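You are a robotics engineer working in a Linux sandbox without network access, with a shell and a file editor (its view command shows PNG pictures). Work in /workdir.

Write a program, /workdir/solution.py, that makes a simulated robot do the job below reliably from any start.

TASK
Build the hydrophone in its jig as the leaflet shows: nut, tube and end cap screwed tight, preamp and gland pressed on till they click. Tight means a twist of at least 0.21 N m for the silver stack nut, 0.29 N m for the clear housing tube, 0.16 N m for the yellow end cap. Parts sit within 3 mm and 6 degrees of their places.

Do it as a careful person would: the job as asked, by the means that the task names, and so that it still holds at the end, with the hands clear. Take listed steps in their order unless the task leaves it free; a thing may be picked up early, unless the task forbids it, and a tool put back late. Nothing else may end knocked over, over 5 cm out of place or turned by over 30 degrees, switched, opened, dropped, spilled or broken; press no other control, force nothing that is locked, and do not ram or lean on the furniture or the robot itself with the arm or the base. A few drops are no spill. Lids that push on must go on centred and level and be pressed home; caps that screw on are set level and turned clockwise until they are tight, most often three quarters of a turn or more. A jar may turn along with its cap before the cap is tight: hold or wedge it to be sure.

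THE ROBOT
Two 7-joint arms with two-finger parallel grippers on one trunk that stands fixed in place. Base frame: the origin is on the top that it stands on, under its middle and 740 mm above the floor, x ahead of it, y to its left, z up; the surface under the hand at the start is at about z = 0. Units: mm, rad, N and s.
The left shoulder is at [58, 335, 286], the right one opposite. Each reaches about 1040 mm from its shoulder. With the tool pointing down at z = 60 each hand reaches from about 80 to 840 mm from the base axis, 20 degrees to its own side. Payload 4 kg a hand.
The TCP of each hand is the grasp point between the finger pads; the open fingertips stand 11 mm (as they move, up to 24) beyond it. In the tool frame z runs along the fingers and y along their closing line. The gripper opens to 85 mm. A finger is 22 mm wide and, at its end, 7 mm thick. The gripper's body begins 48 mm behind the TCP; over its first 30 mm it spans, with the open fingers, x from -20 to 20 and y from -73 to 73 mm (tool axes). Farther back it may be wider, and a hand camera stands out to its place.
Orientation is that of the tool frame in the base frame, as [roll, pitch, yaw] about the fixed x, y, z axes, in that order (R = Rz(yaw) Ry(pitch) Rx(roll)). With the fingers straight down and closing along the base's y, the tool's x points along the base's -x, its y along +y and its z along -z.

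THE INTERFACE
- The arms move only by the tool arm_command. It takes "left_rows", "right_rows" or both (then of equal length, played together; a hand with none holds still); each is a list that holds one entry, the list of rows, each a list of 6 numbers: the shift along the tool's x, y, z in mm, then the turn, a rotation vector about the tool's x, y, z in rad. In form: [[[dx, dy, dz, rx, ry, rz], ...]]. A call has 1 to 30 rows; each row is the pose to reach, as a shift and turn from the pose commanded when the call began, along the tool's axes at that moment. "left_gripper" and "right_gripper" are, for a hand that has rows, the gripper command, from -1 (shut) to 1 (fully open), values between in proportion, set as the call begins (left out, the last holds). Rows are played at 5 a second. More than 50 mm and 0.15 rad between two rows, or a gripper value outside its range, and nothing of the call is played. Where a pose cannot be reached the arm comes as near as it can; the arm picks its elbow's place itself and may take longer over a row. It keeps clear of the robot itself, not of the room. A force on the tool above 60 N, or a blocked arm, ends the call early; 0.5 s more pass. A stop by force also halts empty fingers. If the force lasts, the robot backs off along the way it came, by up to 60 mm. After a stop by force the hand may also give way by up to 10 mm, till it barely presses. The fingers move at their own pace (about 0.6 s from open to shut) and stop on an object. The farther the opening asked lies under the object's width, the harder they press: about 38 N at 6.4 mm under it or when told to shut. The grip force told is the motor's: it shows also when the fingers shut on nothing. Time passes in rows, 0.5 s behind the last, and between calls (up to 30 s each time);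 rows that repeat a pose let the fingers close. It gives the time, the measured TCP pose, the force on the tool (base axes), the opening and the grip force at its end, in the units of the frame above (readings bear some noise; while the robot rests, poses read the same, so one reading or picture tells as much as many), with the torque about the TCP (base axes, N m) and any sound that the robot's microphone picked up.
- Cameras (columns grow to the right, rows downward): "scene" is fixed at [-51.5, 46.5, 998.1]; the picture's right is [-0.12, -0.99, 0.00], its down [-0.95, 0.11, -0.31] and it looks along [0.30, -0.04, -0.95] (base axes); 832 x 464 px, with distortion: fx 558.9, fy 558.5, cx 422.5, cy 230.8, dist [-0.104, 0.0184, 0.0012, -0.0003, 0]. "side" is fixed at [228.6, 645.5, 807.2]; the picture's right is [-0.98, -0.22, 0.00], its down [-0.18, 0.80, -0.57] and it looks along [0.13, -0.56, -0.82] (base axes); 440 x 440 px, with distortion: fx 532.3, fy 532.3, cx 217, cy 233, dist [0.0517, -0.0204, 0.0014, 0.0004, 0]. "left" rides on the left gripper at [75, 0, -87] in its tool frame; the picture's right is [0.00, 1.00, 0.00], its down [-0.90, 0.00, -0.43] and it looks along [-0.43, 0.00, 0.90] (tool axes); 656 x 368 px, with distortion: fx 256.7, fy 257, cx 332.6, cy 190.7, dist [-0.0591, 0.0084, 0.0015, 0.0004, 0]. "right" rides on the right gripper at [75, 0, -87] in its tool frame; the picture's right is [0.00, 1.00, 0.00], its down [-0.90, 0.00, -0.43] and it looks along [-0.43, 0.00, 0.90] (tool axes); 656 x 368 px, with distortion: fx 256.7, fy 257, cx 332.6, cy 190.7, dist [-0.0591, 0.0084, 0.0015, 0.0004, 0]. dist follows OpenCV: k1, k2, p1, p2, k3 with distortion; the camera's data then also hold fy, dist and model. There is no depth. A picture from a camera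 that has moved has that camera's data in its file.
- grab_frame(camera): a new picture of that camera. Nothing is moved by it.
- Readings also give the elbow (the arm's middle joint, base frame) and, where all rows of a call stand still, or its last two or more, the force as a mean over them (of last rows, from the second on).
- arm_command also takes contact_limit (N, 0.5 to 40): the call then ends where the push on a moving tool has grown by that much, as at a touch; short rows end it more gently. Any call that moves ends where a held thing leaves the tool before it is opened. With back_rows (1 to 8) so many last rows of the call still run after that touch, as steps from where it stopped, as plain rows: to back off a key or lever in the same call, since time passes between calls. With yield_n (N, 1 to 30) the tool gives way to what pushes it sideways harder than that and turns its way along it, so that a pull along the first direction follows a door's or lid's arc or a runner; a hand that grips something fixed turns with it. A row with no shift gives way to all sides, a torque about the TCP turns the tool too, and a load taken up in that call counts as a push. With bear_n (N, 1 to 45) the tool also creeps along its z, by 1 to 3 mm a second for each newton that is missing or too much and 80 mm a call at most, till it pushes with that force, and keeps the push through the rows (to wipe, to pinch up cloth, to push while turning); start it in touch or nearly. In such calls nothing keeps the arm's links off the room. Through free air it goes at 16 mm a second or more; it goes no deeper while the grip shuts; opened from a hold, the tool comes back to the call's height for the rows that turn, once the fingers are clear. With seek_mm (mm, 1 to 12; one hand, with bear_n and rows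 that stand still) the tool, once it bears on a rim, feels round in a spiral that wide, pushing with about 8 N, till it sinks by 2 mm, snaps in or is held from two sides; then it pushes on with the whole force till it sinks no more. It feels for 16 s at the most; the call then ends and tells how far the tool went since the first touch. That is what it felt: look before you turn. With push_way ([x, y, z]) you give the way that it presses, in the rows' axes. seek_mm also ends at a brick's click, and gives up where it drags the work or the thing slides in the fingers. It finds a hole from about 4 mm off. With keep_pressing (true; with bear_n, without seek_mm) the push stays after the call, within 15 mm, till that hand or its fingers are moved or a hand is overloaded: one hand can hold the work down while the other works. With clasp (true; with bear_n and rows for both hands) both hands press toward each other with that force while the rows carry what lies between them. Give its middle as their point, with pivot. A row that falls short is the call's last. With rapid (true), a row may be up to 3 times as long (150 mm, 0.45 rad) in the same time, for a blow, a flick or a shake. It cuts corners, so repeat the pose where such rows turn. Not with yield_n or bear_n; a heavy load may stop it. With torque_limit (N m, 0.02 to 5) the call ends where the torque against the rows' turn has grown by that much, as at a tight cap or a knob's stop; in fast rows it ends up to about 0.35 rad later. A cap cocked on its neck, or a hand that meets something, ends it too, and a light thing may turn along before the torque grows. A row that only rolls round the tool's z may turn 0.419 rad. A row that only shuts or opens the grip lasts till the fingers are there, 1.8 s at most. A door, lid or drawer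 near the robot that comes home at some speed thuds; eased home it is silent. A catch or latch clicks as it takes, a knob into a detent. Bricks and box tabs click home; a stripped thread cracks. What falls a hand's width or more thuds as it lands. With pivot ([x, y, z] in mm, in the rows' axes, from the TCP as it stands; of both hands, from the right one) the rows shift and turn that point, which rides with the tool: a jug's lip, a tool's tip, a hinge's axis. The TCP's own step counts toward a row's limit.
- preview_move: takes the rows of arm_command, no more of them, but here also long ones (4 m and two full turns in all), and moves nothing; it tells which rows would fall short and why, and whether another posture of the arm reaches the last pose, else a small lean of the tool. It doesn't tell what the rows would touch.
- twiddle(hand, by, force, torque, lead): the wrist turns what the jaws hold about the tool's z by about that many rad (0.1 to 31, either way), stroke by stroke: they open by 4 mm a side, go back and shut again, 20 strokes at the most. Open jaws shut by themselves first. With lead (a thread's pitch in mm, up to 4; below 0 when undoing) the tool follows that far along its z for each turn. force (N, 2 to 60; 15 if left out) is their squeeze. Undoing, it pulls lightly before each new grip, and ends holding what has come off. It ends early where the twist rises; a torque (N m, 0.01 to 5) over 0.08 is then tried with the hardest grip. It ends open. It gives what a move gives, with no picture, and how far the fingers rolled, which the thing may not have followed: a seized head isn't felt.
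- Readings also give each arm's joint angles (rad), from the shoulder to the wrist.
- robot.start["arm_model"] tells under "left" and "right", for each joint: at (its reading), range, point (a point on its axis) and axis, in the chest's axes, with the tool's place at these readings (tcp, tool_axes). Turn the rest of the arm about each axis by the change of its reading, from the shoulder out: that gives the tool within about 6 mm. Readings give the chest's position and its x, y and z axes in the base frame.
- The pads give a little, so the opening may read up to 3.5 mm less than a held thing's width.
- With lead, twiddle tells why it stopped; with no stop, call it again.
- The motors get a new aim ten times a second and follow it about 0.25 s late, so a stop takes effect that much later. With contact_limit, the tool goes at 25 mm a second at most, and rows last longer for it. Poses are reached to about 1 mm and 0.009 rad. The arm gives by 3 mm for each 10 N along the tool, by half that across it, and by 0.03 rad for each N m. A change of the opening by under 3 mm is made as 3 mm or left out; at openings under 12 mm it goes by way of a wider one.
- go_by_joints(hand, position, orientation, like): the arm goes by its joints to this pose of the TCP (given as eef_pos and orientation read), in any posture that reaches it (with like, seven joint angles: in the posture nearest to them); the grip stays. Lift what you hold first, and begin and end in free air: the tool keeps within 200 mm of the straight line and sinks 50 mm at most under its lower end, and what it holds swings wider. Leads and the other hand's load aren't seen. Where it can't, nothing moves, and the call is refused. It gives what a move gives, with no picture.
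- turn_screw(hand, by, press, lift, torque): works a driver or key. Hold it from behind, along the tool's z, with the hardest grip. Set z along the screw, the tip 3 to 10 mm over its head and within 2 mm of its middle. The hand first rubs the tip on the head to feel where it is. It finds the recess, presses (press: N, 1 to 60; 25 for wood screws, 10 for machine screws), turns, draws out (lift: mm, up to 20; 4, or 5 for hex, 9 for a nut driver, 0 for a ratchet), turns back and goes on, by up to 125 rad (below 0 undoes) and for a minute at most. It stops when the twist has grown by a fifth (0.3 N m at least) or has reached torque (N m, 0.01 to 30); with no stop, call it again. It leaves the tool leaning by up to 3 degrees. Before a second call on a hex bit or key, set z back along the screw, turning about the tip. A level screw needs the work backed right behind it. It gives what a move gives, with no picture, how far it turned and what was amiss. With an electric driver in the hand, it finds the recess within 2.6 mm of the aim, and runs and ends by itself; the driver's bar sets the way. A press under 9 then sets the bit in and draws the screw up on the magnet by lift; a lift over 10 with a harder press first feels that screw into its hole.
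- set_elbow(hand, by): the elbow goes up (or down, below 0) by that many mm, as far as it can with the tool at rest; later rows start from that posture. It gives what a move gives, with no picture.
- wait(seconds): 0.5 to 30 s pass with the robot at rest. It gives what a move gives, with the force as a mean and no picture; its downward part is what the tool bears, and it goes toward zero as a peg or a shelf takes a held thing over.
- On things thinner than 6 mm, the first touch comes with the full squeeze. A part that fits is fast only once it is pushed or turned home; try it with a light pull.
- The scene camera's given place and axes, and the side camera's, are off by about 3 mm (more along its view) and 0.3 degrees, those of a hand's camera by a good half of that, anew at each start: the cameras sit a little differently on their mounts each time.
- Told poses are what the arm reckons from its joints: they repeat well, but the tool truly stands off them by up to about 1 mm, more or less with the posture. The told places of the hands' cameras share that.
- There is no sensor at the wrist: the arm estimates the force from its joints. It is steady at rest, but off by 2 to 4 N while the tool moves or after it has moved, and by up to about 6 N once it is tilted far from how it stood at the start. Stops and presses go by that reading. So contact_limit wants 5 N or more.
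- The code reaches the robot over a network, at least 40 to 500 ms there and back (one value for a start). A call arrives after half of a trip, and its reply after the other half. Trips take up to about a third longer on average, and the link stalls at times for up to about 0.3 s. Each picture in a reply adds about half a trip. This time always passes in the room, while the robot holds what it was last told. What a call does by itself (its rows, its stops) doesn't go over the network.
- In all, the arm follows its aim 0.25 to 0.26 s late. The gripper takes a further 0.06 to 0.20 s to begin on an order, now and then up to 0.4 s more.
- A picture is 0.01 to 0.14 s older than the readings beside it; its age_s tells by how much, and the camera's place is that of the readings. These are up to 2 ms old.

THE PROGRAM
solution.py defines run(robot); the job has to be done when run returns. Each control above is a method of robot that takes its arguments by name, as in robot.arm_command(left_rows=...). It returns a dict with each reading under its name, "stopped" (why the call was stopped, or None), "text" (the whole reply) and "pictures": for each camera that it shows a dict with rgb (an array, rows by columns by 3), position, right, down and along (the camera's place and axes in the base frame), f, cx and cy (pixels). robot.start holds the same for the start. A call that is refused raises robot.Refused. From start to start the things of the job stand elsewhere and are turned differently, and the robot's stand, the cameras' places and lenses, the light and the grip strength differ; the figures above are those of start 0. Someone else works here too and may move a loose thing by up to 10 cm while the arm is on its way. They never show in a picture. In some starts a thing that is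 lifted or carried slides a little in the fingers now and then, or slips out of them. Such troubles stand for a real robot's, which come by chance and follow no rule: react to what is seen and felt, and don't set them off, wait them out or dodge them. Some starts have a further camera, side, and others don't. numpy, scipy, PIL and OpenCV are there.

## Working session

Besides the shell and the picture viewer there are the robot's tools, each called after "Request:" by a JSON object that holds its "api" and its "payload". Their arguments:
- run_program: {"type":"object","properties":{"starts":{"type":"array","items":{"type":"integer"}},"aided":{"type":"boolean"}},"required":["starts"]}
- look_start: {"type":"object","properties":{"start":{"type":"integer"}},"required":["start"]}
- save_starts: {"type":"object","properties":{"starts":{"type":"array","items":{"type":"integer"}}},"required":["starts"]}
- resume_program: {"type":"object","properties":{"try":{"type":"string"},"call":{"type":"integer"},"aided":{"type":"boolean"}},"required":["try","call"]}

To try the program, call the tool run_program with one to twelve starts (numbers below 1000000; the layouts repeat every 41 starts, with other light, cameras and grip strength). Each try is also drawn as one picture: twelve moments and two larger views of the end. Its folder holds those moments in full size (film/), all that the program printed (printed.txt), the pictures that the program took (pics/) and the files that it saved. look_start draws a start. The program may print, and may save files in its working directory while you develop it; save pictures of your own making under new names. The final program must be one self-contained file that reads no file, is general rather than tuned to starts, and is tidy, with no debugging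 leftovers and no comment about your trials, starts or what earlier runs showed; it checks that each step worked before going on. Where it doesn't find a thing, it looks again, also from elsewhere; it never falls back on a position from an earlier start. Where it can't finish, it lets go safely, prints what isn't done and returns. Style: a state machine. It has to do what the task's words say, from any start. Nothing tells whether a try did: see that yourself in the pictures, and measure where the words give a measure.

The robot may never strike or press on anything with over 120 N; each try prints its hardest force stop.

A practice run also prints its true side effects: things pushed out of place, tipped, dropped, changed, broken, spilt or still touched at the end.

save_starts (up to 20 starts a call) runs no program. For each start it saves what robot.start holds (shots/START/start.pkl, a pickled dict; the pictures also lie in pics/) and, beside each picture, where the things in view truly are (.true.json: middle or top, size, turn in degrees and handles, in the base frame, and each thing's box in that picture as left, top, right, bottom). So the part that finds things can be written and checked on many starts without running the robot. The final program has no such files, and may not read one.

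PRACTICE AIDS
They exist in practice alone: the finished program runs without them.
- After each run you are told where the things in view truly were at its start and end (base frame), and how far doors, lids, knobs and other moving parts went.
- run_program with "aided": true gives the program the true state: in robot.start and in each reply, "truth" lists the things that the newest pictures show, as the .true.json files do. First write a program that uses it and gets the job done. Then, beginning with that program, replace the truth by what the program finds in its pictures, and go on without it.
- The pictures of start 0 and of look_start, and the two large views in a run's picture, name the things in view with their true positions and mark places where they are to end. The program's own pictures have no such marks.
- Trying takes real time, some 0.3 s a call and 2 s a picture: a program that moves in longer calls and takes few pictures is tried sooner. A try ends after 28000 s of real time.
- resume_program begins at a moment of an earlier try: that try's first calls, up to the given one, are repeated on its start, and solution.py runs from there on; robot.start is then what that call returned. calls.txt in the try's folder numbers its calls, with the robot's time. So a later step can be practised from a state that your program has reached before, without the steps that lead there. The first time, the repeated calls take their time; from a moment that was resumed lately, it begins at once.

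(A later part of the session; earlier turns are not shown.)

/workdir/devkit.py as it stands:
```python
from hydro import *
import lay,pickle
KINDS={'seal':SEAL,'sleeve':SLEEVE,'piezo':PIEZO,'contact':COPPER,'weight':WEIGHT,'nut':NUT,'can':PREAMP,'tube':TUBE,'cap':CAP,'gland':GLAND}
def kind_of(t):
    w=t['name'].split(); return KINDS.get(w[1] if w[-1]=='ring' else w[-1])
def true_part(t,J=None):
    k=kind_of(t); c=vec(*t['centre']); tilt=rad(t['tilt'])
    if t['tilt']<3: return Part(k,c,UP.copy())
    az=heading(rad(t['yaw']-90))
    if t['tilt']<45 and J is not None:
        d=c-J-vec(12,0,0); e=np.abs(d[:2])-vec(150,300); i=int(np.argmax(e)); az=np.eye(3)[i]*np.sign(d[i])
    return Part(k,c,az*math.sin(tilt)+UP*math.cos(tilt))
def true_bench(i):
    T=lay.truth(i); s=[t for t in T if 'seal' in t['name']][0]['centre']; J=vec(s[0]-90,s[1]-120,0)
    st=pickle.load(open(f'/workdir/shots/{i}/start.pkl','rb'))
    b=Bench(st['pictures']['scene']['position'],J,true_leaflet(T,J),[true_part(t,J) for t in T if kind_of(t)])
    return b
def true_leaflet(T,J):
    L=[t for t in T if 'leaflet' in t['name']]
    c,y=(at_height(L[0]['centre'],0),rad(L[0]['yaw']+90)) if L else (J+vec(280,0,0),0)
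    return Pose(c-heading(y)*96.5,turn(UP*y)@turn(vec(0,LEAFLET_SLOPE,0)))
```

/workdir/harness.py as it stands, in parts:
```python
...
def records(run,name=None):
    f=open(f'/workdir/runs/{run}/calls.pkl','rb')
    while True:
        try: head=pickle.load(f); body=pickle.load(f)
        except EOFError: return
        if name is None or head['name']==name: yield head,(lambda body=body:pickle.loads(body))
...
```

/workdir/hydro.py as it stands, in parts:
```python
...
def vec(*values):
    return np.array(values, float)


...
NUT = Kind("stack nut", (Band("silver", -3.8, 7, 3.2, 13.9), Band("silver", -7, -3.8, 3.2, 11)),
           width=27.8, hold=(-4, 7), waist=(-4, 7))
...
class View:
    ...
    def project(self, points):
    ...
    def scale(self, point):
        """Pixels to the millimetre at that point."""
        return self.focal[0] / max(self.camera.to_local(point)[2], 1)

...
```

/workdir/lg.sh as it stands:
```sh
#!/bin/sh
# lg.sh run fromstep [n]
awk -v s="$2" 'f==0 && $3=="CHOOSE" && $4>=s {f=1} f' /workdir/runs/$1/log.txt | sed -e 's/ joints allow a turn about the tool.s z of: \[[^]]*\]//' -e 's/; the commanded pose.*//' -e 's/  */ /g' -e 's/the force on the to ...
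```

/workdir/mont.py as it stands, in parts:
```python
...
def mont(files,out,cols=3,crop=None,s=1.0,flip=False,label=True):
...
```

Request:
{"api": "run_program", "payload": {"starts": [41,43,47,54,55,56,57,58,59,60], "aided": true}}

```text
start 41: the program ran to its end; ended at 1214 s after 626 calls; force stops 0; side effects: none; picture: runs/032_start41/film.png
truly, at the start (base frame, mm): red seal ring middle [395.0, 180.0, 20.0], turned -88.0 degrees; blue insulating sleeve middle [230.0, 405.0, 23.0], turned -38.0 degrees; cream piezo ring middle [310.0, 230.0, 21.0], turned -94.0 degrees; copper contact ring middle [235.0, -45.0, 20.0], turned -85.0 degrees; cream piezo ring middle [310.0, 300.0, 21.0], turned -89.0 degrees; copper contact ring middle [235.0, -115.0, 20.0], turned -89.0 degrees; cream piezo ring middle [235.0, 230.0, 21.0], turned -89.0 degrees; copper contact ring middle [310.0, -45.0, 20.0], turned -90.0 degrees; cream piezo ring middle [235.0, 300.0, 21.0], turned -94.0 degrees; brass tail weight middle [290.0, -311.0, 7.0], turned 78.0 degrees; silver stack nut middle [175.0, -140.0, 16.0], turned 60.0 degrees; green preamp can middle [170.0, -245.0, 16.0], turned -24.0 degrees; clear housing tube middle [470.0, 244.0, 35.0], turned -25.0 degrees; yellow end cap middle [401.0, -152.0, 20.0], turned -137.0 degrees; black cable gland middle [363.0, 105.0, 18.0], turned -179.0 degrees; hydrophone leaflet middle [589.0, 47.0, 133.0], turned -90.0 degrees
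truly, at the end (base frame, mm): red seal ring middle [305.0, 59.0, 22.0], turned 136.0 degrees; cream piezo ring middle [306.0, 60.0, 38.0], turned -126.0 degrees; copper contact ring middle [305.0, 60.0, 57.0], turned -84.0 degrees; cream piezo ring middle [306.0, 60.0, 64.0], turned -149.0 degrees; copper contact ring middle [305.0, 59.0, 70.0], turned -88.0 degrees; cream piezo ring middle [306.0, 60.0, 51.0], turned -89.0 degrees; copper contact ring middle [305.0, 59.0, 44.0], turned -90.0 degrees; cream piezo ring middle [305.0, 60.0, 76.0], turned -138.0 degrees; brass tail weight middle [305.0, 60.0, 87.0], turned 154.0 degrees; silver stack nut middle [419.0, -49.0, 23.0], turned 0.0 degrees; green preamp can middle [170.0, -245.0, 16.0], turned -24.0 degrees; clear housing tube middle [415.0, 399.0, 56.0], turned -136.0 degrees; yellow end cap middle [401.0, -152.0, 20.0], turned -137.0 degrees; black cable gland middle [363.0, 105.0, 18.0], turned -179.0 degrees; hydrophone foot middle [305.0, 60.0, 66.0], turned -90.0 degrees; hydrophone kit board middle [315.0, 60.0, 12.0], turned -90.0 degrees
FIT: injected drop of seal ring
CHECK: the seal ring is not on the work
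PICK: no hand gets at the seal ring
LOOK: the seal ring is not where it was seen
PICK: no hand gets at the seal ring
STAGE: stopped in row 7 (left hand): the held thing left the tool; the commanded pose is now the measured one
PICK: injected drop of contact ring
FIT: injected drop of stack nut
PICK: the stack nut has moved
LOOK: the stack nut is not where it was seen
LOOK: the stack nut is not where it was seen
LOOK: the stack nut is not where it was seen
LOOK: the stack nut is not where it was seen
LOOK: the stack nut is not where it was seen
LOOK: the stack nut is not where it was seen
Not done: stack nut, preamp, housing tube, end cap, cable gland.
sim 1213 real 966 cpu 127 MB 308

start 43: the program ran to its end; ended at 1015 s after 651 calls; force stops 0; side effects: hy nut on the floor; picture: runs/032_start43/film.png
truly, at the start (base frame, mm): red seal ring middle [445.0, 130.0, 20.0], turned -88.0 degrees; blue insulating sleeve middle [319.0, 339.0, 23.0], turned -160.0 degrees; cream piezo ring middle [360.0, 180.0, 21.0], turned -94.0 degrees; copper contact ring middle [285.0, -95.0, 20.0], turned -85.0 degrees; cream piezo ring middle [360.0, 250.0, 21.0], turned -89.0 degrees; copper contact ring middle [285.0, -165.0, 20.0], turned -89.0 degrees; cream piezo ring middle [285.0, 180.0, 21.0], turned -89.0 degrees; copper contact ring middle [360.0, -95.0, 20.0], turned -90.0 degrees; cream piezo ring middle [285.0, 250.0, 21.0], turned -94.0 degrees; brass tail weight middle [360.0, -225.0, 16.0], turned 31.0 degrees; silver stack nut middle [147.0, -221.0, 7.0], turned -43.0 degrees; green preamp can middle [293.0, -287.0, 18.0], turned -76.0 degrees; clear housing tube middle [456.0, 318.0, 35.0], turned 57.0 degrees; yellow end cap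 middle [450.0, -110.0, 19.0], turned -85.0 degrees; black cable gland middle [431.0, -266.0, 19.0], turned 137.0 degrees; hydrophone leaflet middle [646.0, -14.0, 133.0], turned -90.0 degrees
truly, at the end (base frame, mm): red seal ring middle [354.0, 10.0, 22.0], turned -86.0 degrees; cream piezo ring middle [355.0, 10.0, 38.0], turned -87.0 degrees; copper contact ring middle [356.0, 10.0, 57.0], turned -73.0 degrees; cream piezo ring middle [356.0, 10.0, 64.0], turned -104.0 degrees; copper contact ring middle [356.0, 10.0, 70.0], turned -74.0 degrees; cream piezo ring middle [356.0, 10.0, 51.0], turned -105.0 degrees; copper contact ring middle [355.0, 9.0, 44.0], turned -75.0 degrees; cream piezo ring middle [356.0, 10.0, 76.0], turned -93.0 degrees; brass tail weight middle [356.0, 10.0, 87.0], turned 74.0 degrees; green preamp can middle [293.0, -287.0, 18.0], turned -76.0 degrees; clear housing tube middle [465.0, 349.0, 56.0], turned -76.0 degrees; yellow end cap middle [450.0, -110.0, 19.0], turned -85.0 degrees; black cable gland middle [425.0, -271.0, 19.0], turned -136.0 degrees; hydrophone foot middle [355.0, 10.0, 66.0], turned -90.0 degrees; hydrophone kit board middle [365.0, 10.0, 12.0], turned -90.0 degrees
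FIT: injected drop of seal ring
CHECK: the seal ring is not on the work
PICK: injected drop of sleeve
FIT: injected drop of tail weight
CHECK: the tail weight is not on the work
FIT: injected drop of stack nut
LOOK: the stack nut is not where it was seen
LOOK: the stack nut is not where it was seen
LOOK: the stack nut is not where it was seen
LOOK: the stack nut is not where it was seen
PICK: the stack nut has moved
LOOK: the stack nut is not where it was seen
LOOK: the stack nut is not where it was seen
LOOK: the stack nut is not where it was seen
Not done: stack nut, preamp, housing tube, end cap, cable gland.
sim 1015 real 913 cpu 125 MB 316

start 47: the program ran to its end; ended at 1627 s after 708 calls; force stops 0; side effects: none; picture: runs/032_start47/film.png
truly, at the start (base frame, mm): red seal ring middle [445.0, 130.0, 20.0], turned -88.0 degrees; blue insulating sleeve middle [391.0, 340.0, 23.0], turned -60.0 degrees; cream piezo ring middle [360.0, 180.0, 21.0], turned -94.0 degrees; copper contact ring middle [285.0, -95.0, 20.0], turned -85.0 degrees; cream piezo ring middle [360.0, 250.0, 21.0], turned -89.0 degrees; copper contact ring middle [285.0, -165.0, 20.0], turned -89.0 degrees; cream piezo ring middle [285.0, 180.0, 21.0], turned -89.0 degrees; copper contact ring middle [360.0, -95.0, 20.0], turned -90.0 degrees; cream piezo ring middle [285.0, 250.0, 21.0], turned -94.0 degrees; brass tail weight middle [219.0, -202.0, 16.0], turned 130.0 degrees; silver stack nut middle [361.0, -201.0, 16.0], turned 115.0 degrees; green preamp can middle [216.0, -324.0, 9.0], turned 115.0 degrees; clear housing tube middle [445.0, -6.0, 36.0], turned 77.0 degrees; yellow end cap middle [468.0, -339.0, 10.0], turned -96.0 degrees; black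 cable gland middle [421.0, 68.0, 19.0], turned -144.0 degrees; hydrophone leaflet middle [635.0, -9.0, 133.0], turned -88.0 degrees
truly, at the end (base frame, mm): red seal ring middle [354.0, 9.0, 21.0], turned -78.0 degrees; cream piezo ring middle [356.0, 9.0, 38.0], turned -102.0 degrees; copper contact ring middle [355.0, 10.0, 57.0], turned -77.0 degrees; cream piezo ring middle [355.0, 10.0, 63.0], turned -104.0 degrees; copper contact ring middle [356.0, 10.0, 70.0], turned -78.0 degrees; cream piezo ring middle [355.0, 10.0, 51.0], turned -106.0 degrees; copper contact ring middle [355.0, 10.0, 44.0], turned -89.0 degrees; cream piezo ring middle [356.0, 9.0, 76.0], turned -98.0 degrees; brass tail weight middle [355.0, 9.0, 87.0], turned 122.0 degrees; clear housing tube middle [355.0, 10.0, 80.0], turned 75.0 degrees; yellow end cap middle [355.0, 10.0, 136.0], turned -70.0 degrees; black cable gland middle [355.0, 10.0, 157.0], turned -79.0 degrees
PICK: injected drop of seal ring
FIT: injected drop of contact ring
PICK: stopped in row 6 (right hand): the held thing left the tool; the commanded pose is now the measured one
PICK: injected drop of tail weight
PICK: injected drop of stack nut
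PICK: injected drop of cable gland
The hydrophone is built.
sim 1627 real 1735 cpu 113 MB 316

start 54: the program ran to its end; ended at 1016 s after 522 calls; force stops 0; side effects: none; picture: runs/032_start54/film.png
truly, at the start (base frame, mm): red seal ring middle [445.0, -20.0, 20.0], turned -88.0 degrees; blue insulating sleeve middle [356.0, -317.0, 32.0], turned 0.0 degrees; cream piezo ring middle [360.0, 30.0, 21.0], turned -94.0 degrees; copper contact ring middle [285.0, -245.0, 20.0], turned -85.0 degrees; cream piezo ring middle [360.0, 100.0, 21.0], turned -89.0 degrees; copper contact ring middle [285.0, -315.0, 20.0], turned -89.0 degrees; cream piezo ring middle [285.0, 30.0, 21.0], turned -89.0 degrees; copper contact ring middle [360.0, -245.0, 20.0], turned -90.0 degrees; cream piezo ring middle [285.0, 100.0, 21.0], turned -94.0 degrees; brass tail weight middle [364.0, -436.0, 16.0], turned -105.0 degrees; silver stack nut middle [255.0, -495.0, 7.0], turned -55.0 degrees; green preamp can middle [253.0, -374.0, 18.0], turned 51.0 degrees; clear housing tube middle [433.0, 93.0, 36.0], turned -115.0 degrees; yellow end cap middle [484.0, -198.0, 19.0], turned -10.0 degrees; black cable gland middle [433.0, -404.0, 19.0], turned 106.0 degrees; hydrophone leaflet middle [642.0, -160.0, 133.0], turned -92.0 degrees
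truly, at the end (base frame, mm): red seal ring middle [356.0, -140.0, 22.0], turned -107.0 degrees; blue insulating sleeve middle [355.0, -140.0, 57.0], turned 30.0 degrees; cream piezo ring middle [355.0, -140.0, 38.0], turned -104.0 degrees; copper contact ring middle [356.0, -140.0, 57.0], turned -84.0 degrees; cream piezo ring middle [355.0, -140.0, 64.0], turned 104.0 degrees; copper contact ring middle [356.0, -139.0, 70.0], turned -60.0 degrees; cream piezo ring middle [355.0, -140.0, 51.0], turned -89.0 degrees; copper contact ring middle [355.0, -140.0, 44.0], turned -75.0 degrees; cream piezo ring middle [356.0, -140.0, 76.0], turned -108.0 degrees; brass tail weight middle [356.0, -140.0, 87.0], turned -102.0 degrees; silver stack nut middle [355.0, -139.0, 101.0], turned 27.0 degrees; green preamp can middle [253.0, -374.0, 18.0], turned 51.0 degrees; clear housing tube middle [465.0, 202.0, 56.0], turned 17.0 degrees; yellow end cap middle [484.0, -198.0, 19.0], turned -10.0 degrees; black cable gland middle [441.0, -402.0, 19.0], turned 16.0 degrees; hydrophone foot middle [355.0, -140.0, 66.0], turned -90.0 degrees
PICK: injected drop of seal ring
PICK: injected drop of sleeve
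FIT: injected drop of piezo ring
FIT: injected drop of tail weight
PICK: injected drop of stack nut
SCREW: the stack nut does not get tight
SCREW: the stack nut does not get tight
SCREW: the stack nut does not get tight
SCREW: the stack nut does not get tight
CHECK: set_elbow was refused: 422.36904356674415 is not a number from -400 to 400
Not done: stack nut, preamp, housing tube, end cap, cable gland.
sim 1015 real 1025 cpu 75 MB 318

start 55: the program ran to its end; ended at 1934 s after 779 calls; force stops 0; side effects: none; picture: runs/032_start55/film.png
truly, at the start (base frame, mm): red seal ring middle [445.0, 130.0, 20.0], turned -88.0 degrees; blue insulating sleeve middle [270.0, 302.0, 32.0], turned 13.0 degrees; cream piezo ring middle [360.0, 180.0, 21.0], turned -94.0 degrees; copper contact ring middle [285.0, -95.0, 20.0], turned -85.0 degrees; cream piezo ring middle [360.0, 250.0, 21.0], turned -89.0 degrees; copper contact ring middle [285.0, -165.0, 20.0], turned -89.0 degrees; cream piezo ring middle [285.0, 180.0, 21.0], turned -89.0 degrees; copper contact ring middle [360.0, -95.0, 20.0], turned -90.0 degrees; cream piezo ring middle [285.0, 250.0, 21.0], turned -94.0 degrees; brass tail weight middle [281.0, -228.0, 16.0], turned 105.0 degrees; silver stack nut middle [363.0, -184.0, 16.0], turned 28.0 degrees; green preamp can middle [314.0, -368.0, 9.0], turned -28.0 degrees; clear housing tube middle [524.0, 294.0, 35.0], turned 12.0 degrees; yellow end cap middle [479.0, -36.0, 19.0], turned 39.0 degrees; black cable gland middle [501.0, -316.0, 10.0], turned -66.0 degrees; hydrophone leaflet middle [635.0, 10.0, 133.0], turned -90.0 degrees
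truly, at the end (base frame, mm): red seal ring middle [355.0, 10.0, 21.0], turned -91.0 degrees; cream piezo ring middle [354.0, 11.0, 38.0], turned -89.0 degrees; copper contact ring middle [355.0, 9.0, 57.0], turned -94.0 degrees; cream piezo ring middle [355.0, 10.0, 63.0], turned -155.0 degrees; copper contact ring middle [355.0, 9.0, 70.0], turned -77.0 degrees; cream piezo ring middle [355.0, 11.0, 51.0], turned -106.0 degrees; copper contact ring middle [355.0, 10.0, 44.0], turned -75.0 degrees; cream piezo ring middle [356.0, 9.0, 76.0], turned -90.0 degrees; brass tail weight middle [355.0, 9.0, 87.0], turned 101.0 degrees; silver stack nut middle [355.0, 10.0, 101.0], turned 176.0 degrees; green preamp can middle [355.0, 10.0, 118.0], turned -29.0 degrees; clear housing tube middle [355.0, 10.0, 80.0], turned 97.0 degrees; yellow end cap middle [355.0, 10.0, 136.0], turned 37.0 degrees; black cable gland middle [355.0, 10.0, 157.0], turned -108.0 degrees
PICK: injected drop of seal ring
STAGE: injected drop of sleeve
PICK: injected drop of piezo ring
PICK: injected drop of contact ring
PICK: injected drop of piezo ring
PICK: injected drop of piezo ring
FIT: injected drop of cable gland
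The hydrophone is built.
sim 1934 real 1966 cpu 144 MB 315

start 56: the program ran to its end; ended at 1473 s after 624 calls; force stops 0; side effects: none; picture: runs/032_start56/film.png
truly, at the start (base frame, mm): red seal ring middle [445.0, 130.0, 20.0], turned -88.0 degrees; blue insulating sleeve middle [326.0, 292.0, 32.0], turned 180.0 degrees; cream piezo ring middle [360.0, 180.0, 21.0], turned -94.0 degrees; copper contact ring middle [285.0, -95.0, 20.0], turned -85.0 degrees; cream piezo ring middle [360.0, 250.0, 21.0], turned -89.0 degrees; copper contact ring middle [285.0, -165.0, 20.0], turned -89.0 degrees; cream piezo ring middle [285.0, 180.0, 21.0], turned -89.0 degrees; copper contact ring middle [360.0, -95.0, 20.0], turned -90.0 degrees; cream piezo ring middle [285.0, 250.0, 21.0], turned -94.0 degrees; brass tail weight middle [397.0, -228.0, 16.0], turned 93.0 degrees; silver stack nut middle [379.0, -360.0, 7.0], turned 110.0 degrees; green preamp can middle [329.0, -231.0, 18.0], turned -109.0 degrees; clear housing tube middle [428.0, 217.0, 36.0], turned 28.0 degrees; yellow end cap middle [445.0, -60.0, 19.0], turned 157.0 degrees; black cable gland middle [489.0, -263.0, 19.0], turned 176.0 degrees; hydrophone leaflet middle [648.0, 0.0, 133.0], turned -90.0 degrees
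truly, at the end (base frame, mm): red seal ring middle [356.0, 10.0, 21.0], turned -93.0 degrees; blue insulating sleeve middle [356.0, 10.0, 57.0], turned 179.0 degrees; cream piezo ring middle [356.0, 10.0, 38.0], turned -97.0 degrees; copper contact ring middle [356.0, 10.0, 57.0], turned -91.0 degrees; cream piezo ring middle [356.0, 10.0, 63.0], turned -107.0 degrees; copper contact ring middle [356.0, 9.0, 70.0], turned -77.0 degrees; cream piezo ring middle [356.0, 10.0, 51.0], turned -90.0 degrees; copper contact ring middle [356.0, 9.0, 44.0], turned -76.0 degrees; cream piezo ring middle [356.0, 10.0, 76.0], turned -103.0 degrees; brass tail weight middle [355.0, 10.0, 87.0], turned 124.0 degrees; silver stack nut middle [355.0, 10.0, 101.0], turned -135.0 degrees; green preamp can middle [355.0, 10.0, 118.0], turned -102.0 degrees; clear housing tube middle [355.0, 10.0, 80.0], turned 52.0 degrees; yellow end cap middle [355.0, 10.0, 136.0], turned 170.0 degrees; black cable gland middle [355.0, 10.0, 157.0], turned -122.0 degrees
PICK: injected drop of piezo ring
PICK: injected drop of contact ring
PICK: injected drop of piezo ring
PICK: injected drop of tail weight
PICK: the fingers did not get the preamp
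LOOK: the preamp is not where it was seen
The hydrophone is built.
sim 1473 real 1865 cpu 125 MB 315

start 57: the program ran to its end; ended at 1234 s after 769 calls; force stops 0; side effects: none; picture: runs/032_start57/film.png
truly, at the start (base frame, mm): red seal ring middle [445.0, 130.0, 20.0], turned -88.0 degrees; blue insulating sleeve middle [170.0, 314.0, 23.0], turned -48.0 degrees; cream piezo ring middle [360.0, 180.0, 21.0], turned -94.0 degrees; copper contact ring middle [285.0, -95.0, 20.0], turned -85.0 degrees; cream piezo ring middle [360.0, 250.0, 21.0], turned -89.0 degrees; copper contact ring middle [285.0, -165.0, 20.0], turned -89.0 degrees; cream piezo ring middle [285.0, 180.0, 21.0], turned -89.0 degrees; copper contact ring middle [360.0, -95.0, 20.0], turned -90.0 degrees; cream piezo ring middle [285.0, 250.0, 21.0], turned -94.0 degrees; brass tail weight middle [304.0, -297.0, 14.0], turned 164.0 degrees; silver stack nut middle [103.0, -178.0, 7.0], turned 79.0 degrees; green preamp can middle [402.0, -338.0, 9.0], turned 90.0 degrees; clear housing tube middle [422.0, 258.0, 36.0], turned 65.0 degrees; yellow end cap middle [457.0, -125.0, 19.0], turned 35.0 degrees; black cable gland middle [427.0, -236.0, 19.0], turned -3.0 degrees; hydrophone foot middle [355.0, 10.0, 66.0], turned -90.0 degrees
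truly, at the end (base frame, mm): red seal ring middle [354.0, 11.0, 22.0], turned -88.0 degrees; blue insulating sleeve middle [355.0, 11.0, 57.0], turned 44.0 degrees; cream piezo ring middle [355.0, 11.0, 38.0], turned -112.0 degrees; copper contact ring middle [355.0, 10.0, 57.0], turned -92.0 degrees; cream piezo ring middle [355.0, 10.0, 64.0], turned -104.0 degrees; copper contact ring middle [356.0, 10.0, 70.0], turned -74.0 degrees; cream piezo ring middle [354.0, 11.0, 51.0], turned -105.0 degrees; copper contact ring middle [354.0, 11.0, 44.0], turned -75.0 degrees; cream piezo ring middle [355.0, 11.0, 76.0], turned -92.0 degrees; brass tail weight middle [355.0, 10.0, 87.0], turned -155.0 degrees; silver stack nut middle [354.0, 10.0, 101.0], turned -3.0 degrees; green preamp can middle [402.0, -338.0, 9.0], turned 90.0 degrees; clear housing tube middle [465.0, 349.0, 56.0], turned 76.0 degrees; yellow end cap middle [457.0, -125.0, 19.0], turned 35.0 degrees; black cable gland middle [427.0, -244.0, 19.0], turned -91.0 degrees; hydrophone foot middle [355.0, 10.0, 66.0], turned -90.0 degrees
PICK: injected drop of sleeve
PICK: injected drop of contact ring
PICK: stopped in row 6 (right hand): the held thing left the tool; the commanded pose is now the measured one
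PICK: injected drop of tail weight
FIT: injected drop of stack nut
PICK: stopped in row 5 (left hand): the held thing left the tool; the commanded pose is now the measured one
SCREW: the stack nut does not get tight
SCREW: the stack nut does not get tight
SCREW: the stack nut does not get tight
SCREW: the stack nut does not get tight
Not done: stack nut, preamp, housing tube, end cap, cable gland.
sim 1234 real 1344 cpu 122 MB 306

start 58: the program ran to its end; ended at 1632 s after 1129 calls; force stops 0; side effects: none; picture: runs/032_start58/film.png
truly, at the start (base frame, mm): red seal ring middle [395.0, 80.0, 20.0], turned -88.0 degrees; blue insulating sleeve middle [181.0, 283.0, 6.0], turned 4.0 degrees; cream piezo ring middle [310.0, 130.0, 21.0], turned -94.0 degrees; copper contact ring middle [235.0, -145.0, 20.0], turned -85.0 degrees; cream piezo ring middle [310.0, 200.0, 21.0], turned -89.0 degrees; copper contact ring middle [235.0, -215.0, 20.0], turned -89.0 degrees; cream piezo ring middle [235.0, 130.0, 21.0], turned -89.0 degrees; copper contact ring middle [310.0, -145.0, 20.0], turned -90.0 degrees; cream piezo ring middle [235.0, 200.0, 21.0], turned -94.0 degrees; brass tail weight middle [316.0, -431.0, 7.0], turned 162.0 degrees; silver stack nut middle [168.0, -318.0, 16.0], turned 138.0 degrees; green preamp can middle [185.0, -385.0, 9.0], turned 7.0 degrees; clear housing tube middle [400.0, 234.0, 35.0], turned -21.0 degrees; yellow end cap middle [404.0, -189.0, 19.0], turned -136.0 degrees; black cable gland middle [409.0, -290.0, 18.0], turned 166.0 degrees; hydrophone leaflet middle [586.0, -27.0, 133.0], turned -92.0 degrees
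truly, at the end (base frame, mm): red seal ring middle [304.0, -40.0, 21.0], turned -101.0 degrees; blue insulating sleeve middle [305.0, -40.0, 57.0], turned -33.0 degrees; cream piezo ring middle [304.0, -41.0, 38.0], turned -103.0 degrees; copper contact ring middle [305.0, -41.0, 57.0], turned -87.0 degrees; cream piezo ring middle [305.0, -40.0, 51.0], turned -90.0 degrees; copper contact ring middle [306.0, -40.0, 70.0], turned -90.0 degrees; cream piezo ring middle [305.0, -40.0, 76.0], turned -108.0 degrees; copper contact ring middle [304.0, -41.0, 44.0], turned -73.0 degrees; cream piezo ring middle [306.0, -41.0, 63.0], turned -94.0 degrees; brass tail weight middle [306.0, -40.0, 87.0], turned -82.0 degrees; silver stack nut middle [305.0, -40.0, 101.0], turned 9.0 degrees; green preamp can middle [305.0, -40.0, 118.0], turned -37.0 degrees; clear housing tube middle [305.0, -40.0, 80.0], turned 20.0 degrees; yellow end cap middle [415.0, -118.0, 19.0], turned -136.0 degrees; black cable gland middle [410.0, -290.0, 19.0], turned 166.0 degrees; hydrophone foot middle [305.0, -40.0, 66.0], turned -89.0 degrees
PICK: injected drop of seal ring
FIT: injected drop of piezo ring
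CHECK: the piezo ring is not on the work
FIT: injected drop of tail weight
PICK: the stack nut has moved
PICK: the stack nut has moved
STAGE: injected drop of stack nut
PICK: stopped in row 4 (right hand): the arm was blocked (upper arm on something outside); the commanded pose is now the measured one
PICK: injected drop of end cap
FIT: there is no way to the work with the end cap
FIT: there is no way to the work with the end cap
FIT: there is no way to the work with the end cap
FIT: there is no way to the work with the end cap
Not done: end cap, cable gland.
sim 1632 real 1811 cpu 151 MB 280

start 59: the program ran to its end; ended at 1603 s after 701 calls; force stops 0; side effects: none; picture: runs/032_start59/film.png
truly, at the start (base frame, mm): red seal ring middle [445.0, 130.0, 20.0], turned -88.0 degrees; blue insulating sleeve middle [358.0, 87.0, 32.0], turned 134.0 degrees; cream piezo ring middle [360.0, 180.0, 21.0], turned -94.0 degrees; copper contact ring middle [285.0, -95.0, 20.0], turned -85.0 degrees; cream piezo ring middle [360.0, 250.0, 21.0], turned -89.0 degrees; copper contact ring middle [285.0, -165.0, 20.0], turned -89.0 degrees; cream piezo ring middle [285.0, 180.0, 21.0], turned -89.0 degrees; copper contact ring middle [360.0, -95.0, 20.0], turned -90.0 degrees; cream piezo ring middle [285.0, 250.0, 21.0], turned -94.0 degrees; brass tail weight middle [370.0, -230.0, 16.0], turned 24.0 degrees; silver stack nut middle [358.0, -343.0, 7.0], turned 51.0 degrees; green preamp can middle [297.0, -249.0, 18.0], turned 100.0 degrees; clear housing tube middle [453.0, 264.0, 36.0], turned 110.0 degrees; yellow end cap middle [465.0, -79.0, 19.0], turned -100.0 degrees; black cable gland middle [499.0, -202.0, 19.0], turned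 -14.0 degrees; hydrophone foot middle [355.0, 10.0, 66.0], turned -90.0 degrees
truly, at the end (base frame, mm): red seal ring middle [355.0, 11.0, 21.0], turned -91.0 degrees; blue insulating sleeve middle [356.0, 10.0, 57.0], turned 151.0 degrees; cream piezo ring middle [355.0, 10.0, 38.0], turned -90.0 degrees; copper contact ring middle [356.0, 10.0, 70.0], turned -123.0 degrees; cream piezo ring middle [355.0, 10.0, 63.0], turned -134.0 degrees; copper contact ring middle [356.0, 10.0, 57.0], turned -90.0 degrees; cream piezo ring middle [356.0, 11.0, 51.0], turned -108.0 degrees; copper contact ring middle [356.0, 10.0, 44.0], turned -76.0 degrees; cream piezo ring middle [356.0, 10.0, 76.0], turned -95.0 degrees; brass tail weight middle [356.0, 10.0, 87.0], turned -31.0 degrees; silver stack nut middle [355.0, 10.0, 101.0], turned 175.0 degrees; green preamp can middle [355.0, 10.0, 118.0], turned 147.0 degrees; clear housing tube middle [355.0, 10.0, 80.0], turned 70.0 degrees; yellow end cap middle [355.0, 10.0, 136.0], turned -101.0 degrees; black cable gland middle [355.0, 10.0, 157.0], turned -153.0 degrees
PICK: injected drop of sleeve
FIT: injected drop of contact ring
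CHECK: the contact ring is not on the work
PICK: injected drop of piezo ring
PICK: injected drop of contact ring
FIT: injected drop of tail weight
FIT: injected drop of preamp
CHECK: the preamp is not on the work
PICK: injected drop of end cap
The hydrophone is built.
sim 1602 real 1726 cpu 128 MB 309

start 60: the program ran to its end; ended at 1846 s after 845 calls; force stops 0; side effects: none; picture: runs/032_start60/film.png
truly, at the start (base frame, mm): red seal ring middle [445.0, 180.0, 20.0], turned -88.0 degrees; blue insulating sleeve middle [376.0, 384.0, 6.0], turned 0.0 degrees; cream piezo ring middle [360.0, 230.0, 21.0], turned -94.0 degrees; copper contact ring middle [285.0, -45.0, 20.0], turned -85.0 degrees; cream piezo ring middle [360.0, 300.0, 21.0], turned -89.0 degrees; copper contact ring middle [285.0, -115.0, 20.0], turned -89.0 degrees; cream piezo ring middle [285.0, 230.0, 21.0], turned -89.0 degrees; copper contact ring middle [360.0, -45.0, 20.0], turned -90.0 degrees; cream piezo ring middle [285.0, 300.0, 21.0], turned -94.0 degrees; brass tail weight middle [210.0, -212.0, 14.0], turned -150.0 degrees; silver stack nut middle [370.0, -98.0, 16.0], turned -59.0 degrees; green preamp can middle [276.0, -234.0, 18.0], turned 6.0 degrees; clear housing tube middle [447.0, 63.0, 36.0], turned 76.0 degrees; yellow end cap middle [438.0, -197.0, 19.0], turned 98.0 degrees; black cable gland middle [495.0, -216.0, 19.0], turned -162.0 degrees; hydrophone foot middle [355.0, 60.0, 66.0], turned -90.0 degrees
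truly, at the end (base frame, mm): red seal ring middle [354.0, 60.0, 21.0], turned -157.0 degrees; cream piezo ring middle [354.0, 60.0, 38.0], turned -113.0 degrees; copper contact ring middle [355.0, 60.0, 57.0], turned -31.0 degrees; cream piezo ring middle [355.0, 60.0, 63.0], turned -92.0 degrees; copper contact ring middle [355.0, 60.0, 70.0], turned -78.0 degrees; cream piezo ring middle [355.0, 60.0, 51.0], turned -90.0 degrees; copper contact ring middle [355.0, 60.0, 44.0], turned -75.0 degrees; cream piezo ring middle [355.0, 61.0, 76.0], turned -139.0 degrees; brass tail weight middle [355.0, 60.0, 87.0], turned -94.0 degrees; silver stack nut middle [355.0, 60.0, 101.0], turned 66.0 degrees; green preamp can middle [355.0, 60.0, 118.0], turned 1.0 degrees; clear housing tube middle [355.0, 60.0, 80.0], turned 104.0 degrees; yellow end cap middle [355.0, 60.0, 136.0], turned 115.0 degrees; black cable gland middle [355.0, 60.0, 157.0], turned -179.0 degrees
PICK: injected drop of housing tube
PICK: the hand met something on its way to the seal ring
FIT: injected drop of seal ring
PICK: the fingers did not get the seal ring
FIT: injected drop of contact ring
FIT: the contact ring has swung in the fingers
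PICK: stopped in row 5 (left hand): the held thing left the tool; the commanded pose is now the measured one
PICK: the hand met something on its way to the tail weight
PICK: injected drop of preamp
PICK: injected drop of cable gland
FIT: the cable gland does not go on
The hydrophone is built.
sim 1846 real 2173 cpu 137 MB 313
```

```bash
cd /workdir; ./lg.sh 032_start54 10 62 250 | sed -e 's/head pan, tilt: \[[^]]*\]//' | grep -v RECOVER
```

```text
[452 791] CHOOSE 10 r cpu 68
[452 791] LOOK 10 r cpu 68
[458 798] take_stock stack nut [ 253.8 -494.5 7.3] ax [0. 0. 1.] true [255.0, -495.0, 7.0] tilt 0 err [-1.2 0.5 0.3] 0.64; pream 0.48
[458 798] PICK 10 r cpu 69
[462 802] find_again shift [ 0.2 0.1 -0. ] true [255.0, -495.0, 7.0] tilt 0 err [-1. 0.6 0.3] sc 0.64
[468 815] INJECT stack nut PICK [ 254. -494. 109.]
[468 815] TROUBLE injected drop of stack nut
[469 816] SEARCH 10 r cpu 69
[472 819] LOOK 10 r cpu 70
[478 830] take_stock pream 0.49; stack nut [ 278.6 -460.5 6.8] ax [0. 0. 1.] true [280.0, -461.0, 7.0] tilt 180 err [-1.4 0.5 -0.2] 0.25
[478 830] PICK 10 r cpu 73
[482 836] find_again shift [ 1. -0.9 -0. ] true [280.0, -461.0, 7.0] tilt 180 err [-0.5 -0.3 -0.2] sc 0.65
[486 847] FIT 10 r cpu 73
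[489 852] find_held change [0.2 0.1 0.6] 2.3deg true [355.0, -139.0, 142.0] tilt 180 err [-0.5 -0. -0.2] sc 0.30
[489 852] find_rod [ 354.3 -139.5 -0. ] change [ 0.2 0.2 -0. ]
[491 858] arm_command {} p [356.4, -144.1, 131.7] F [0.6, 1.2, -0.3] Mz 0.03 w 28.2 q7 -2.194 | right stopped in row 18 (right hand): touch
[492 870] arm_command {'bear_n': 7, 'seek_mm': 3} p [358.1, -143.9, 119.9] F [-1.8, 2.0, -1.4] Mz -0.01 w 27.5 q7 -2.168 | right the right tool went since the first touch: [0.9, -0.3, -0.6] stopped in row 5 (right hand): it sank and bears again, or i
[494 873] SCREW 10 r cpu 74
[496 911] twiddle {'by': 8} p [353.7, -139.0, 119.0] F [0.4, 0.2, -0.7] Mz 0.01 w 41.3 q7 -2.475 | fingers rolled: 7.994 strokes: 4
[498 956] twiddle {'by': 8} p [354.2, -139.6, 119.5] F [-1.1, 1.1, -1.3] Mz -0.13 w 41.3 q7 -0.972 | fingers rolled: 7.994 strokes: 4
[498 956] TROUBLE the stack nut does not get tight
[499 958] CHECK 10 r cpu 74
[502 960] find_on_work stack nut [ 354.1 -139.6 97.3] ax [-0.01 0.01 1. ] true [355.0, -140.0, 101.0] tilt 180 err [-0.9 0.4 -3.7] sc 0.46
[502 960] SCREW 10 r cpu 74
[504 962] TROUBLE the stack nut does not get tight
[504 962] CHECK 10 r cpu 74
[507 965] find_on_work stack nut [ 354.1 -139.6 97.4] ax [0.01 0.01 1. ] true [355.0, -140.0, 101.0] tilt 180 err [-0.9 0.4 -3.6] sc 0.53
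[507 965] SCREW 10 r cpu 75
[511 1005] twiddle {'by': 8} p [353.8, -139.5, 118.0] F [-0.6, 0.4, -0.3] Mz -0.07 w 41.6 q7 -2.885 | fingers rolled: 7.994 strokes: 4
[511 1005] TROUBLE the stack nut does not get tight
[512 1006] CHECK 10 r cpu 75
[515 1009] set_elbow {'by': 80.09751089569386} p [356.7, -138.7, 177.5] F [-1.0, 1.0, -1.0] Mz -0.06 w 85.1 q7 -3.06 | right hand out of reach, approached as far as the arm can: row 1
[516 1009] find_on_work stack nut [ 354. -139.5 96.5] ax [-0.01 0. 1. ] true [355.0, -139.0, 101.0] tilt 180 err [-1. -0.5 -4.5] sc 0.35
[516 1009] SCREW 10 r cpu 75
[519 1014] set_elbow {'by': 198.74767018841953} p [354.7, -139.1, 168.0] F [-0.7, 0.5, 0.0] Mz 0.01 w 43.5 q7 -3.061 | right hand out of reach, approached as far as the arm can: row 1
[519 1014] TROUBLE the stack nut does not get tight
[519 1014] CHECK 10 r cpu 75
[522 1015] REFUSED set_elbow 422.36904356674415 is not a number from -400 to 400
[522 1015] TROUBLE set_elbow was refused: 422.36904356674415 is not a number from -400 to 400
```

```bash
cd /workdir; ./lg.sh 032_start57 10 100 210 | sed -e 's/head pan, tilt: \[[^]]*\]//' | grep -v -E "RECOVER|set_elbow" | head -48
```

```text
[468 791] CHOOSE 10 r cpu 106
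[468 791] LOOK 10 r cpu 106
[478 810] take_stock stack nut [ 103.4 -177.8 7. ] ax [0. 0. 1.] true [103.0, -178.0, 7.0] tilt 0 err [ 0.4 0.2 -0. ] 0.60
[478 810] PICK 10 l cpu 108
[484 820] find_again shift [-0.1 -0.3 -0. ] true [103.0, -178.0, 7.0] tilt 0 err [ 0.2 -0.1 -0. ] sc 0.64
[488 829] FIT 10 l cpu 108
[491 831] arm_command {} p [108.1, -174.2, 210.8] F [0.2, 0.5, 0.7] Mz -0.29 w 41.6 q7 -1.021 | left heard: thud
[492 833] INJECT stack nut FIT [ 108. -175. 210.]
[492 833] TROUBLE injected drop of stack nut
[493 834] SEARCH 10 l cpu 108
[496 838] LOOK 10 r cpu 109
[502 848] take_stock stack nut [ 96.9 -178.4 6.9] ax [0. 0. 1.] true [97.0, -180.0, 7.0] tilt 180 err [-0.1 1.6 -0.1] 0.24
[502 848] PICK 10 l cpu 111
[506 851] find_again shift [ 0.2 -0.9 -0. ] true [97.0, -180.0, 7.0] tilt 180 err [ 0.1 0.7 -0.1] sc 0.42
[510 860] arm_command {} p [96.9, -179.2, 83.7] F [0.9, 0.8, 1.2] Mz -0.19 w 0.0 q7 -1.986 | left stopped in row 5 (left hand): the held thing left the tool
[510 860] TROUBLE stopped in row 5 (left hand): the held thing left the tool
[512 862] SEARCH 10 l cpu 111
[515 868] LOOK 10 r cpu 112
[523 884] take_stock stack nut [ 94.4 -178.3 6.9] ax [0. 0. 1.] true [95.0, -179.0, 7.0] tilt 180 err [-0.6 0.7 -0.1] 0.36
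[523 884] PICK 10 l cpu 114
[527 887] find_again shift [-0.2 -0.1 -0. ] true [95.0, -179.0, 7.0] tilt 180 err [-0.8 0.6 -0.1] sc 0.54
[531 896] FIT 10 l cpu 114
[534 900] find_held change [-0. 0.1 -0. ] 2.3deg true [356.0, 10.0, 143.0] tilt 180 err [-1.2 -0.6 -0.9] sc 0.27
[534 900] find_rod [355. 10.4 -0. ] change [ 0.1 0.3 -0. ]
[537 908] SCREW 10 l cpu 115
[539 944] twiddle {'by': 8} p [355.6, 9.8, 123.4] F [-1.6, 1.0, 2.2] Mz -0.19 w 41.6 q7 2.993 | fingers rolled: 7.994 strokes: 4
[541 989] twiddle {'by': 8} p [354.8, 10.6, 120.9] F [-0.8, 0.7, 1.1] Mz -0.15 w 41.6 q7 0.986 | fingers rolled: 7.994 strokes: 4
[543 1025] twiddle {'by': 8} p [355.4, 11.1, 121.0] F [-1.1, 1.1, 0.8] Mz -0.12 w 41.2 q7 2.395 | fingers rolled: 7.994 strokes: 4
[545 1069] twiddle {'by': 8} p [354.5, 10.3, 120.5] F [-1.5, 0.1, 0.5] Mz -0.09 w 41.2 q7 0.895 | fingers rolled: 7.994 strokes: 4
[547 1105] twiddle {'by': 8} p [355.1, 9.5, 120.3] F [-1.3, 0.9, 1.4] Mz -0.04 w 41.2 q7 2.3 | fingers rolled: 7.994 strokes: 4
[547 1105] TROUBLE the stack nut does not get tight
[548 1106] CHECK 10 l cpu 115
[551 1108] find_on_work stack nut [355.1 10.7 98.2] ax [0. 0.01 1. ] true [355.0, 10.0, 101.0] tilt 180 err [ 0.1 0.7 -2.8] sc 0.36
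[551 1108] SCREW 10 l cpu 116
[555 1148] twiddle {'by': 8} p [354.4, 10.6, 118.4] F [-1.5, 0.2, 1.1] Mz -0.01 w 41.6 q7 2.96 | fingers rolled: 7.994 strokes: 4
[555 1148] TROUBLE the stack nut does not get tight
[556 1149] CHECK 10 l cpu 116
[560 1151] find_on_work stack nut [354.6 10.1 96.9] ax [-0.01 -0. 1. ] true [354.0, 10.0, 101.0] tilt 180 err [ 0.6 0.1 -4.1] sc 0.43
[560 1151] SCREW 10 l cpu 116
[561 1151] preview: left hand would fall short: row 4, 5 (row 4: joint 6, 7 at its end (1 is at the shoulder); short by 3.0 mm and 0.122 rad; another posture of the arm r
[562 1151] preview: left hand would fall short: row 4 (row 4: joint 6, 7 at its end (1 is at the shoulder); short by 10.0 mm and 0.157 rad; another posture of the arm rea
[563 1151] preview: left hand would fall short: row 4, 5 (row 4: joint 6, 7 at its end (1 is at the shoulder); short by 2.0 mm and 0.122 rad; another posture of the arm r
[564 1151] preview: left hand would fall short: row 3, 4, 5, 6, 7, 8, 9, 10, 11, 12 (row 3: joint 6, 7 at its end (1 is at the shoulder); short by 13.0 mm and 0.227 rad; 
[565 1151] preview: left hand would fall short: row 5, 6, 7, 8, 9, 10, 11, 12, 13, 14, 15 (row 5: joint 6, 7 at its end (1 is at the shoulder); short by 5.0 mm and 0.07 r
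[566 1151] preview: left hand would fall short: row 7, 8, 9, 10, 11, 12, 13, 14, 15, 16, 17 (row 7: joint 6, 7 at its end (1 is at the shoulder); short by 16.0 mm and 0.2
[567 1151] preview: left hand would fall short: row 4, 5, 6, 7, 8, 9 (row 4: joint 6, 7 at its end (1 is at the shoulder); short by 25.0 mm and 0.192 rad; another posture
[568 1151] preview: left hand would fall short: row 3, 4, 5, 6, 7 (row 3: joint 6, 7 at its end (1 is at the shoulder); short by 13.0 mm and 0.122 rad; another posture of
[569 1151] preview: left hand would fall short: row 6, 7, 8, 9, 10, 11 (row 6: joint 6, 7 at its end (1 is at the shoulder); short by 26.0 mm and 0.209 rad; another postu
```

```bash
cd /workdir; export OMP_NUM_THREADS=1; cat > t/x.py <<'E'
from harness import *; from rig import *
ims=[]
def cut(v,at,half=24,size=250):
    c=v.project(at); h=half*v.scale(at)
    M=np.array([[size/2/h,0,size/2-c[0]*size/2/h],[0,size/2/h,size/2-c[1]*size/2/h]])
    return cv2.warpAffine(np.clip(v.picture.rgb,0,255).astype(np.uint8)[:,:,::-1],M,(size,size),flags=cv2.INTER_CUBIC)
for run,ns in (('032_start54',(458,462,478,482,489,502)),('032_start57',(484,502,506,527,534,551)),('032_start56',None)):
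  for head,load in records(run):
    if head['done']!=10 or (ns and head['n'] not in ns) or head['name']=='find_rod': continue
    a=load(); t=[t for t in head['truth'] if kind_of(t) is NUT][0]
    for v in (a[1] if head['name']=='take_stock' else [a[0]]):
        im=cut(v,vec(*t['centre'])); cv2.putText(im,f"{run[-2:]}:{head['n']} {head['name'][:9]} t{t['tilt']}",(2,12),0,.45,(255,0,255),1); ims.append(im)
mont(ims,'v/a.png',5)
E
python - < t/x.py
```

```text
(no output)
```

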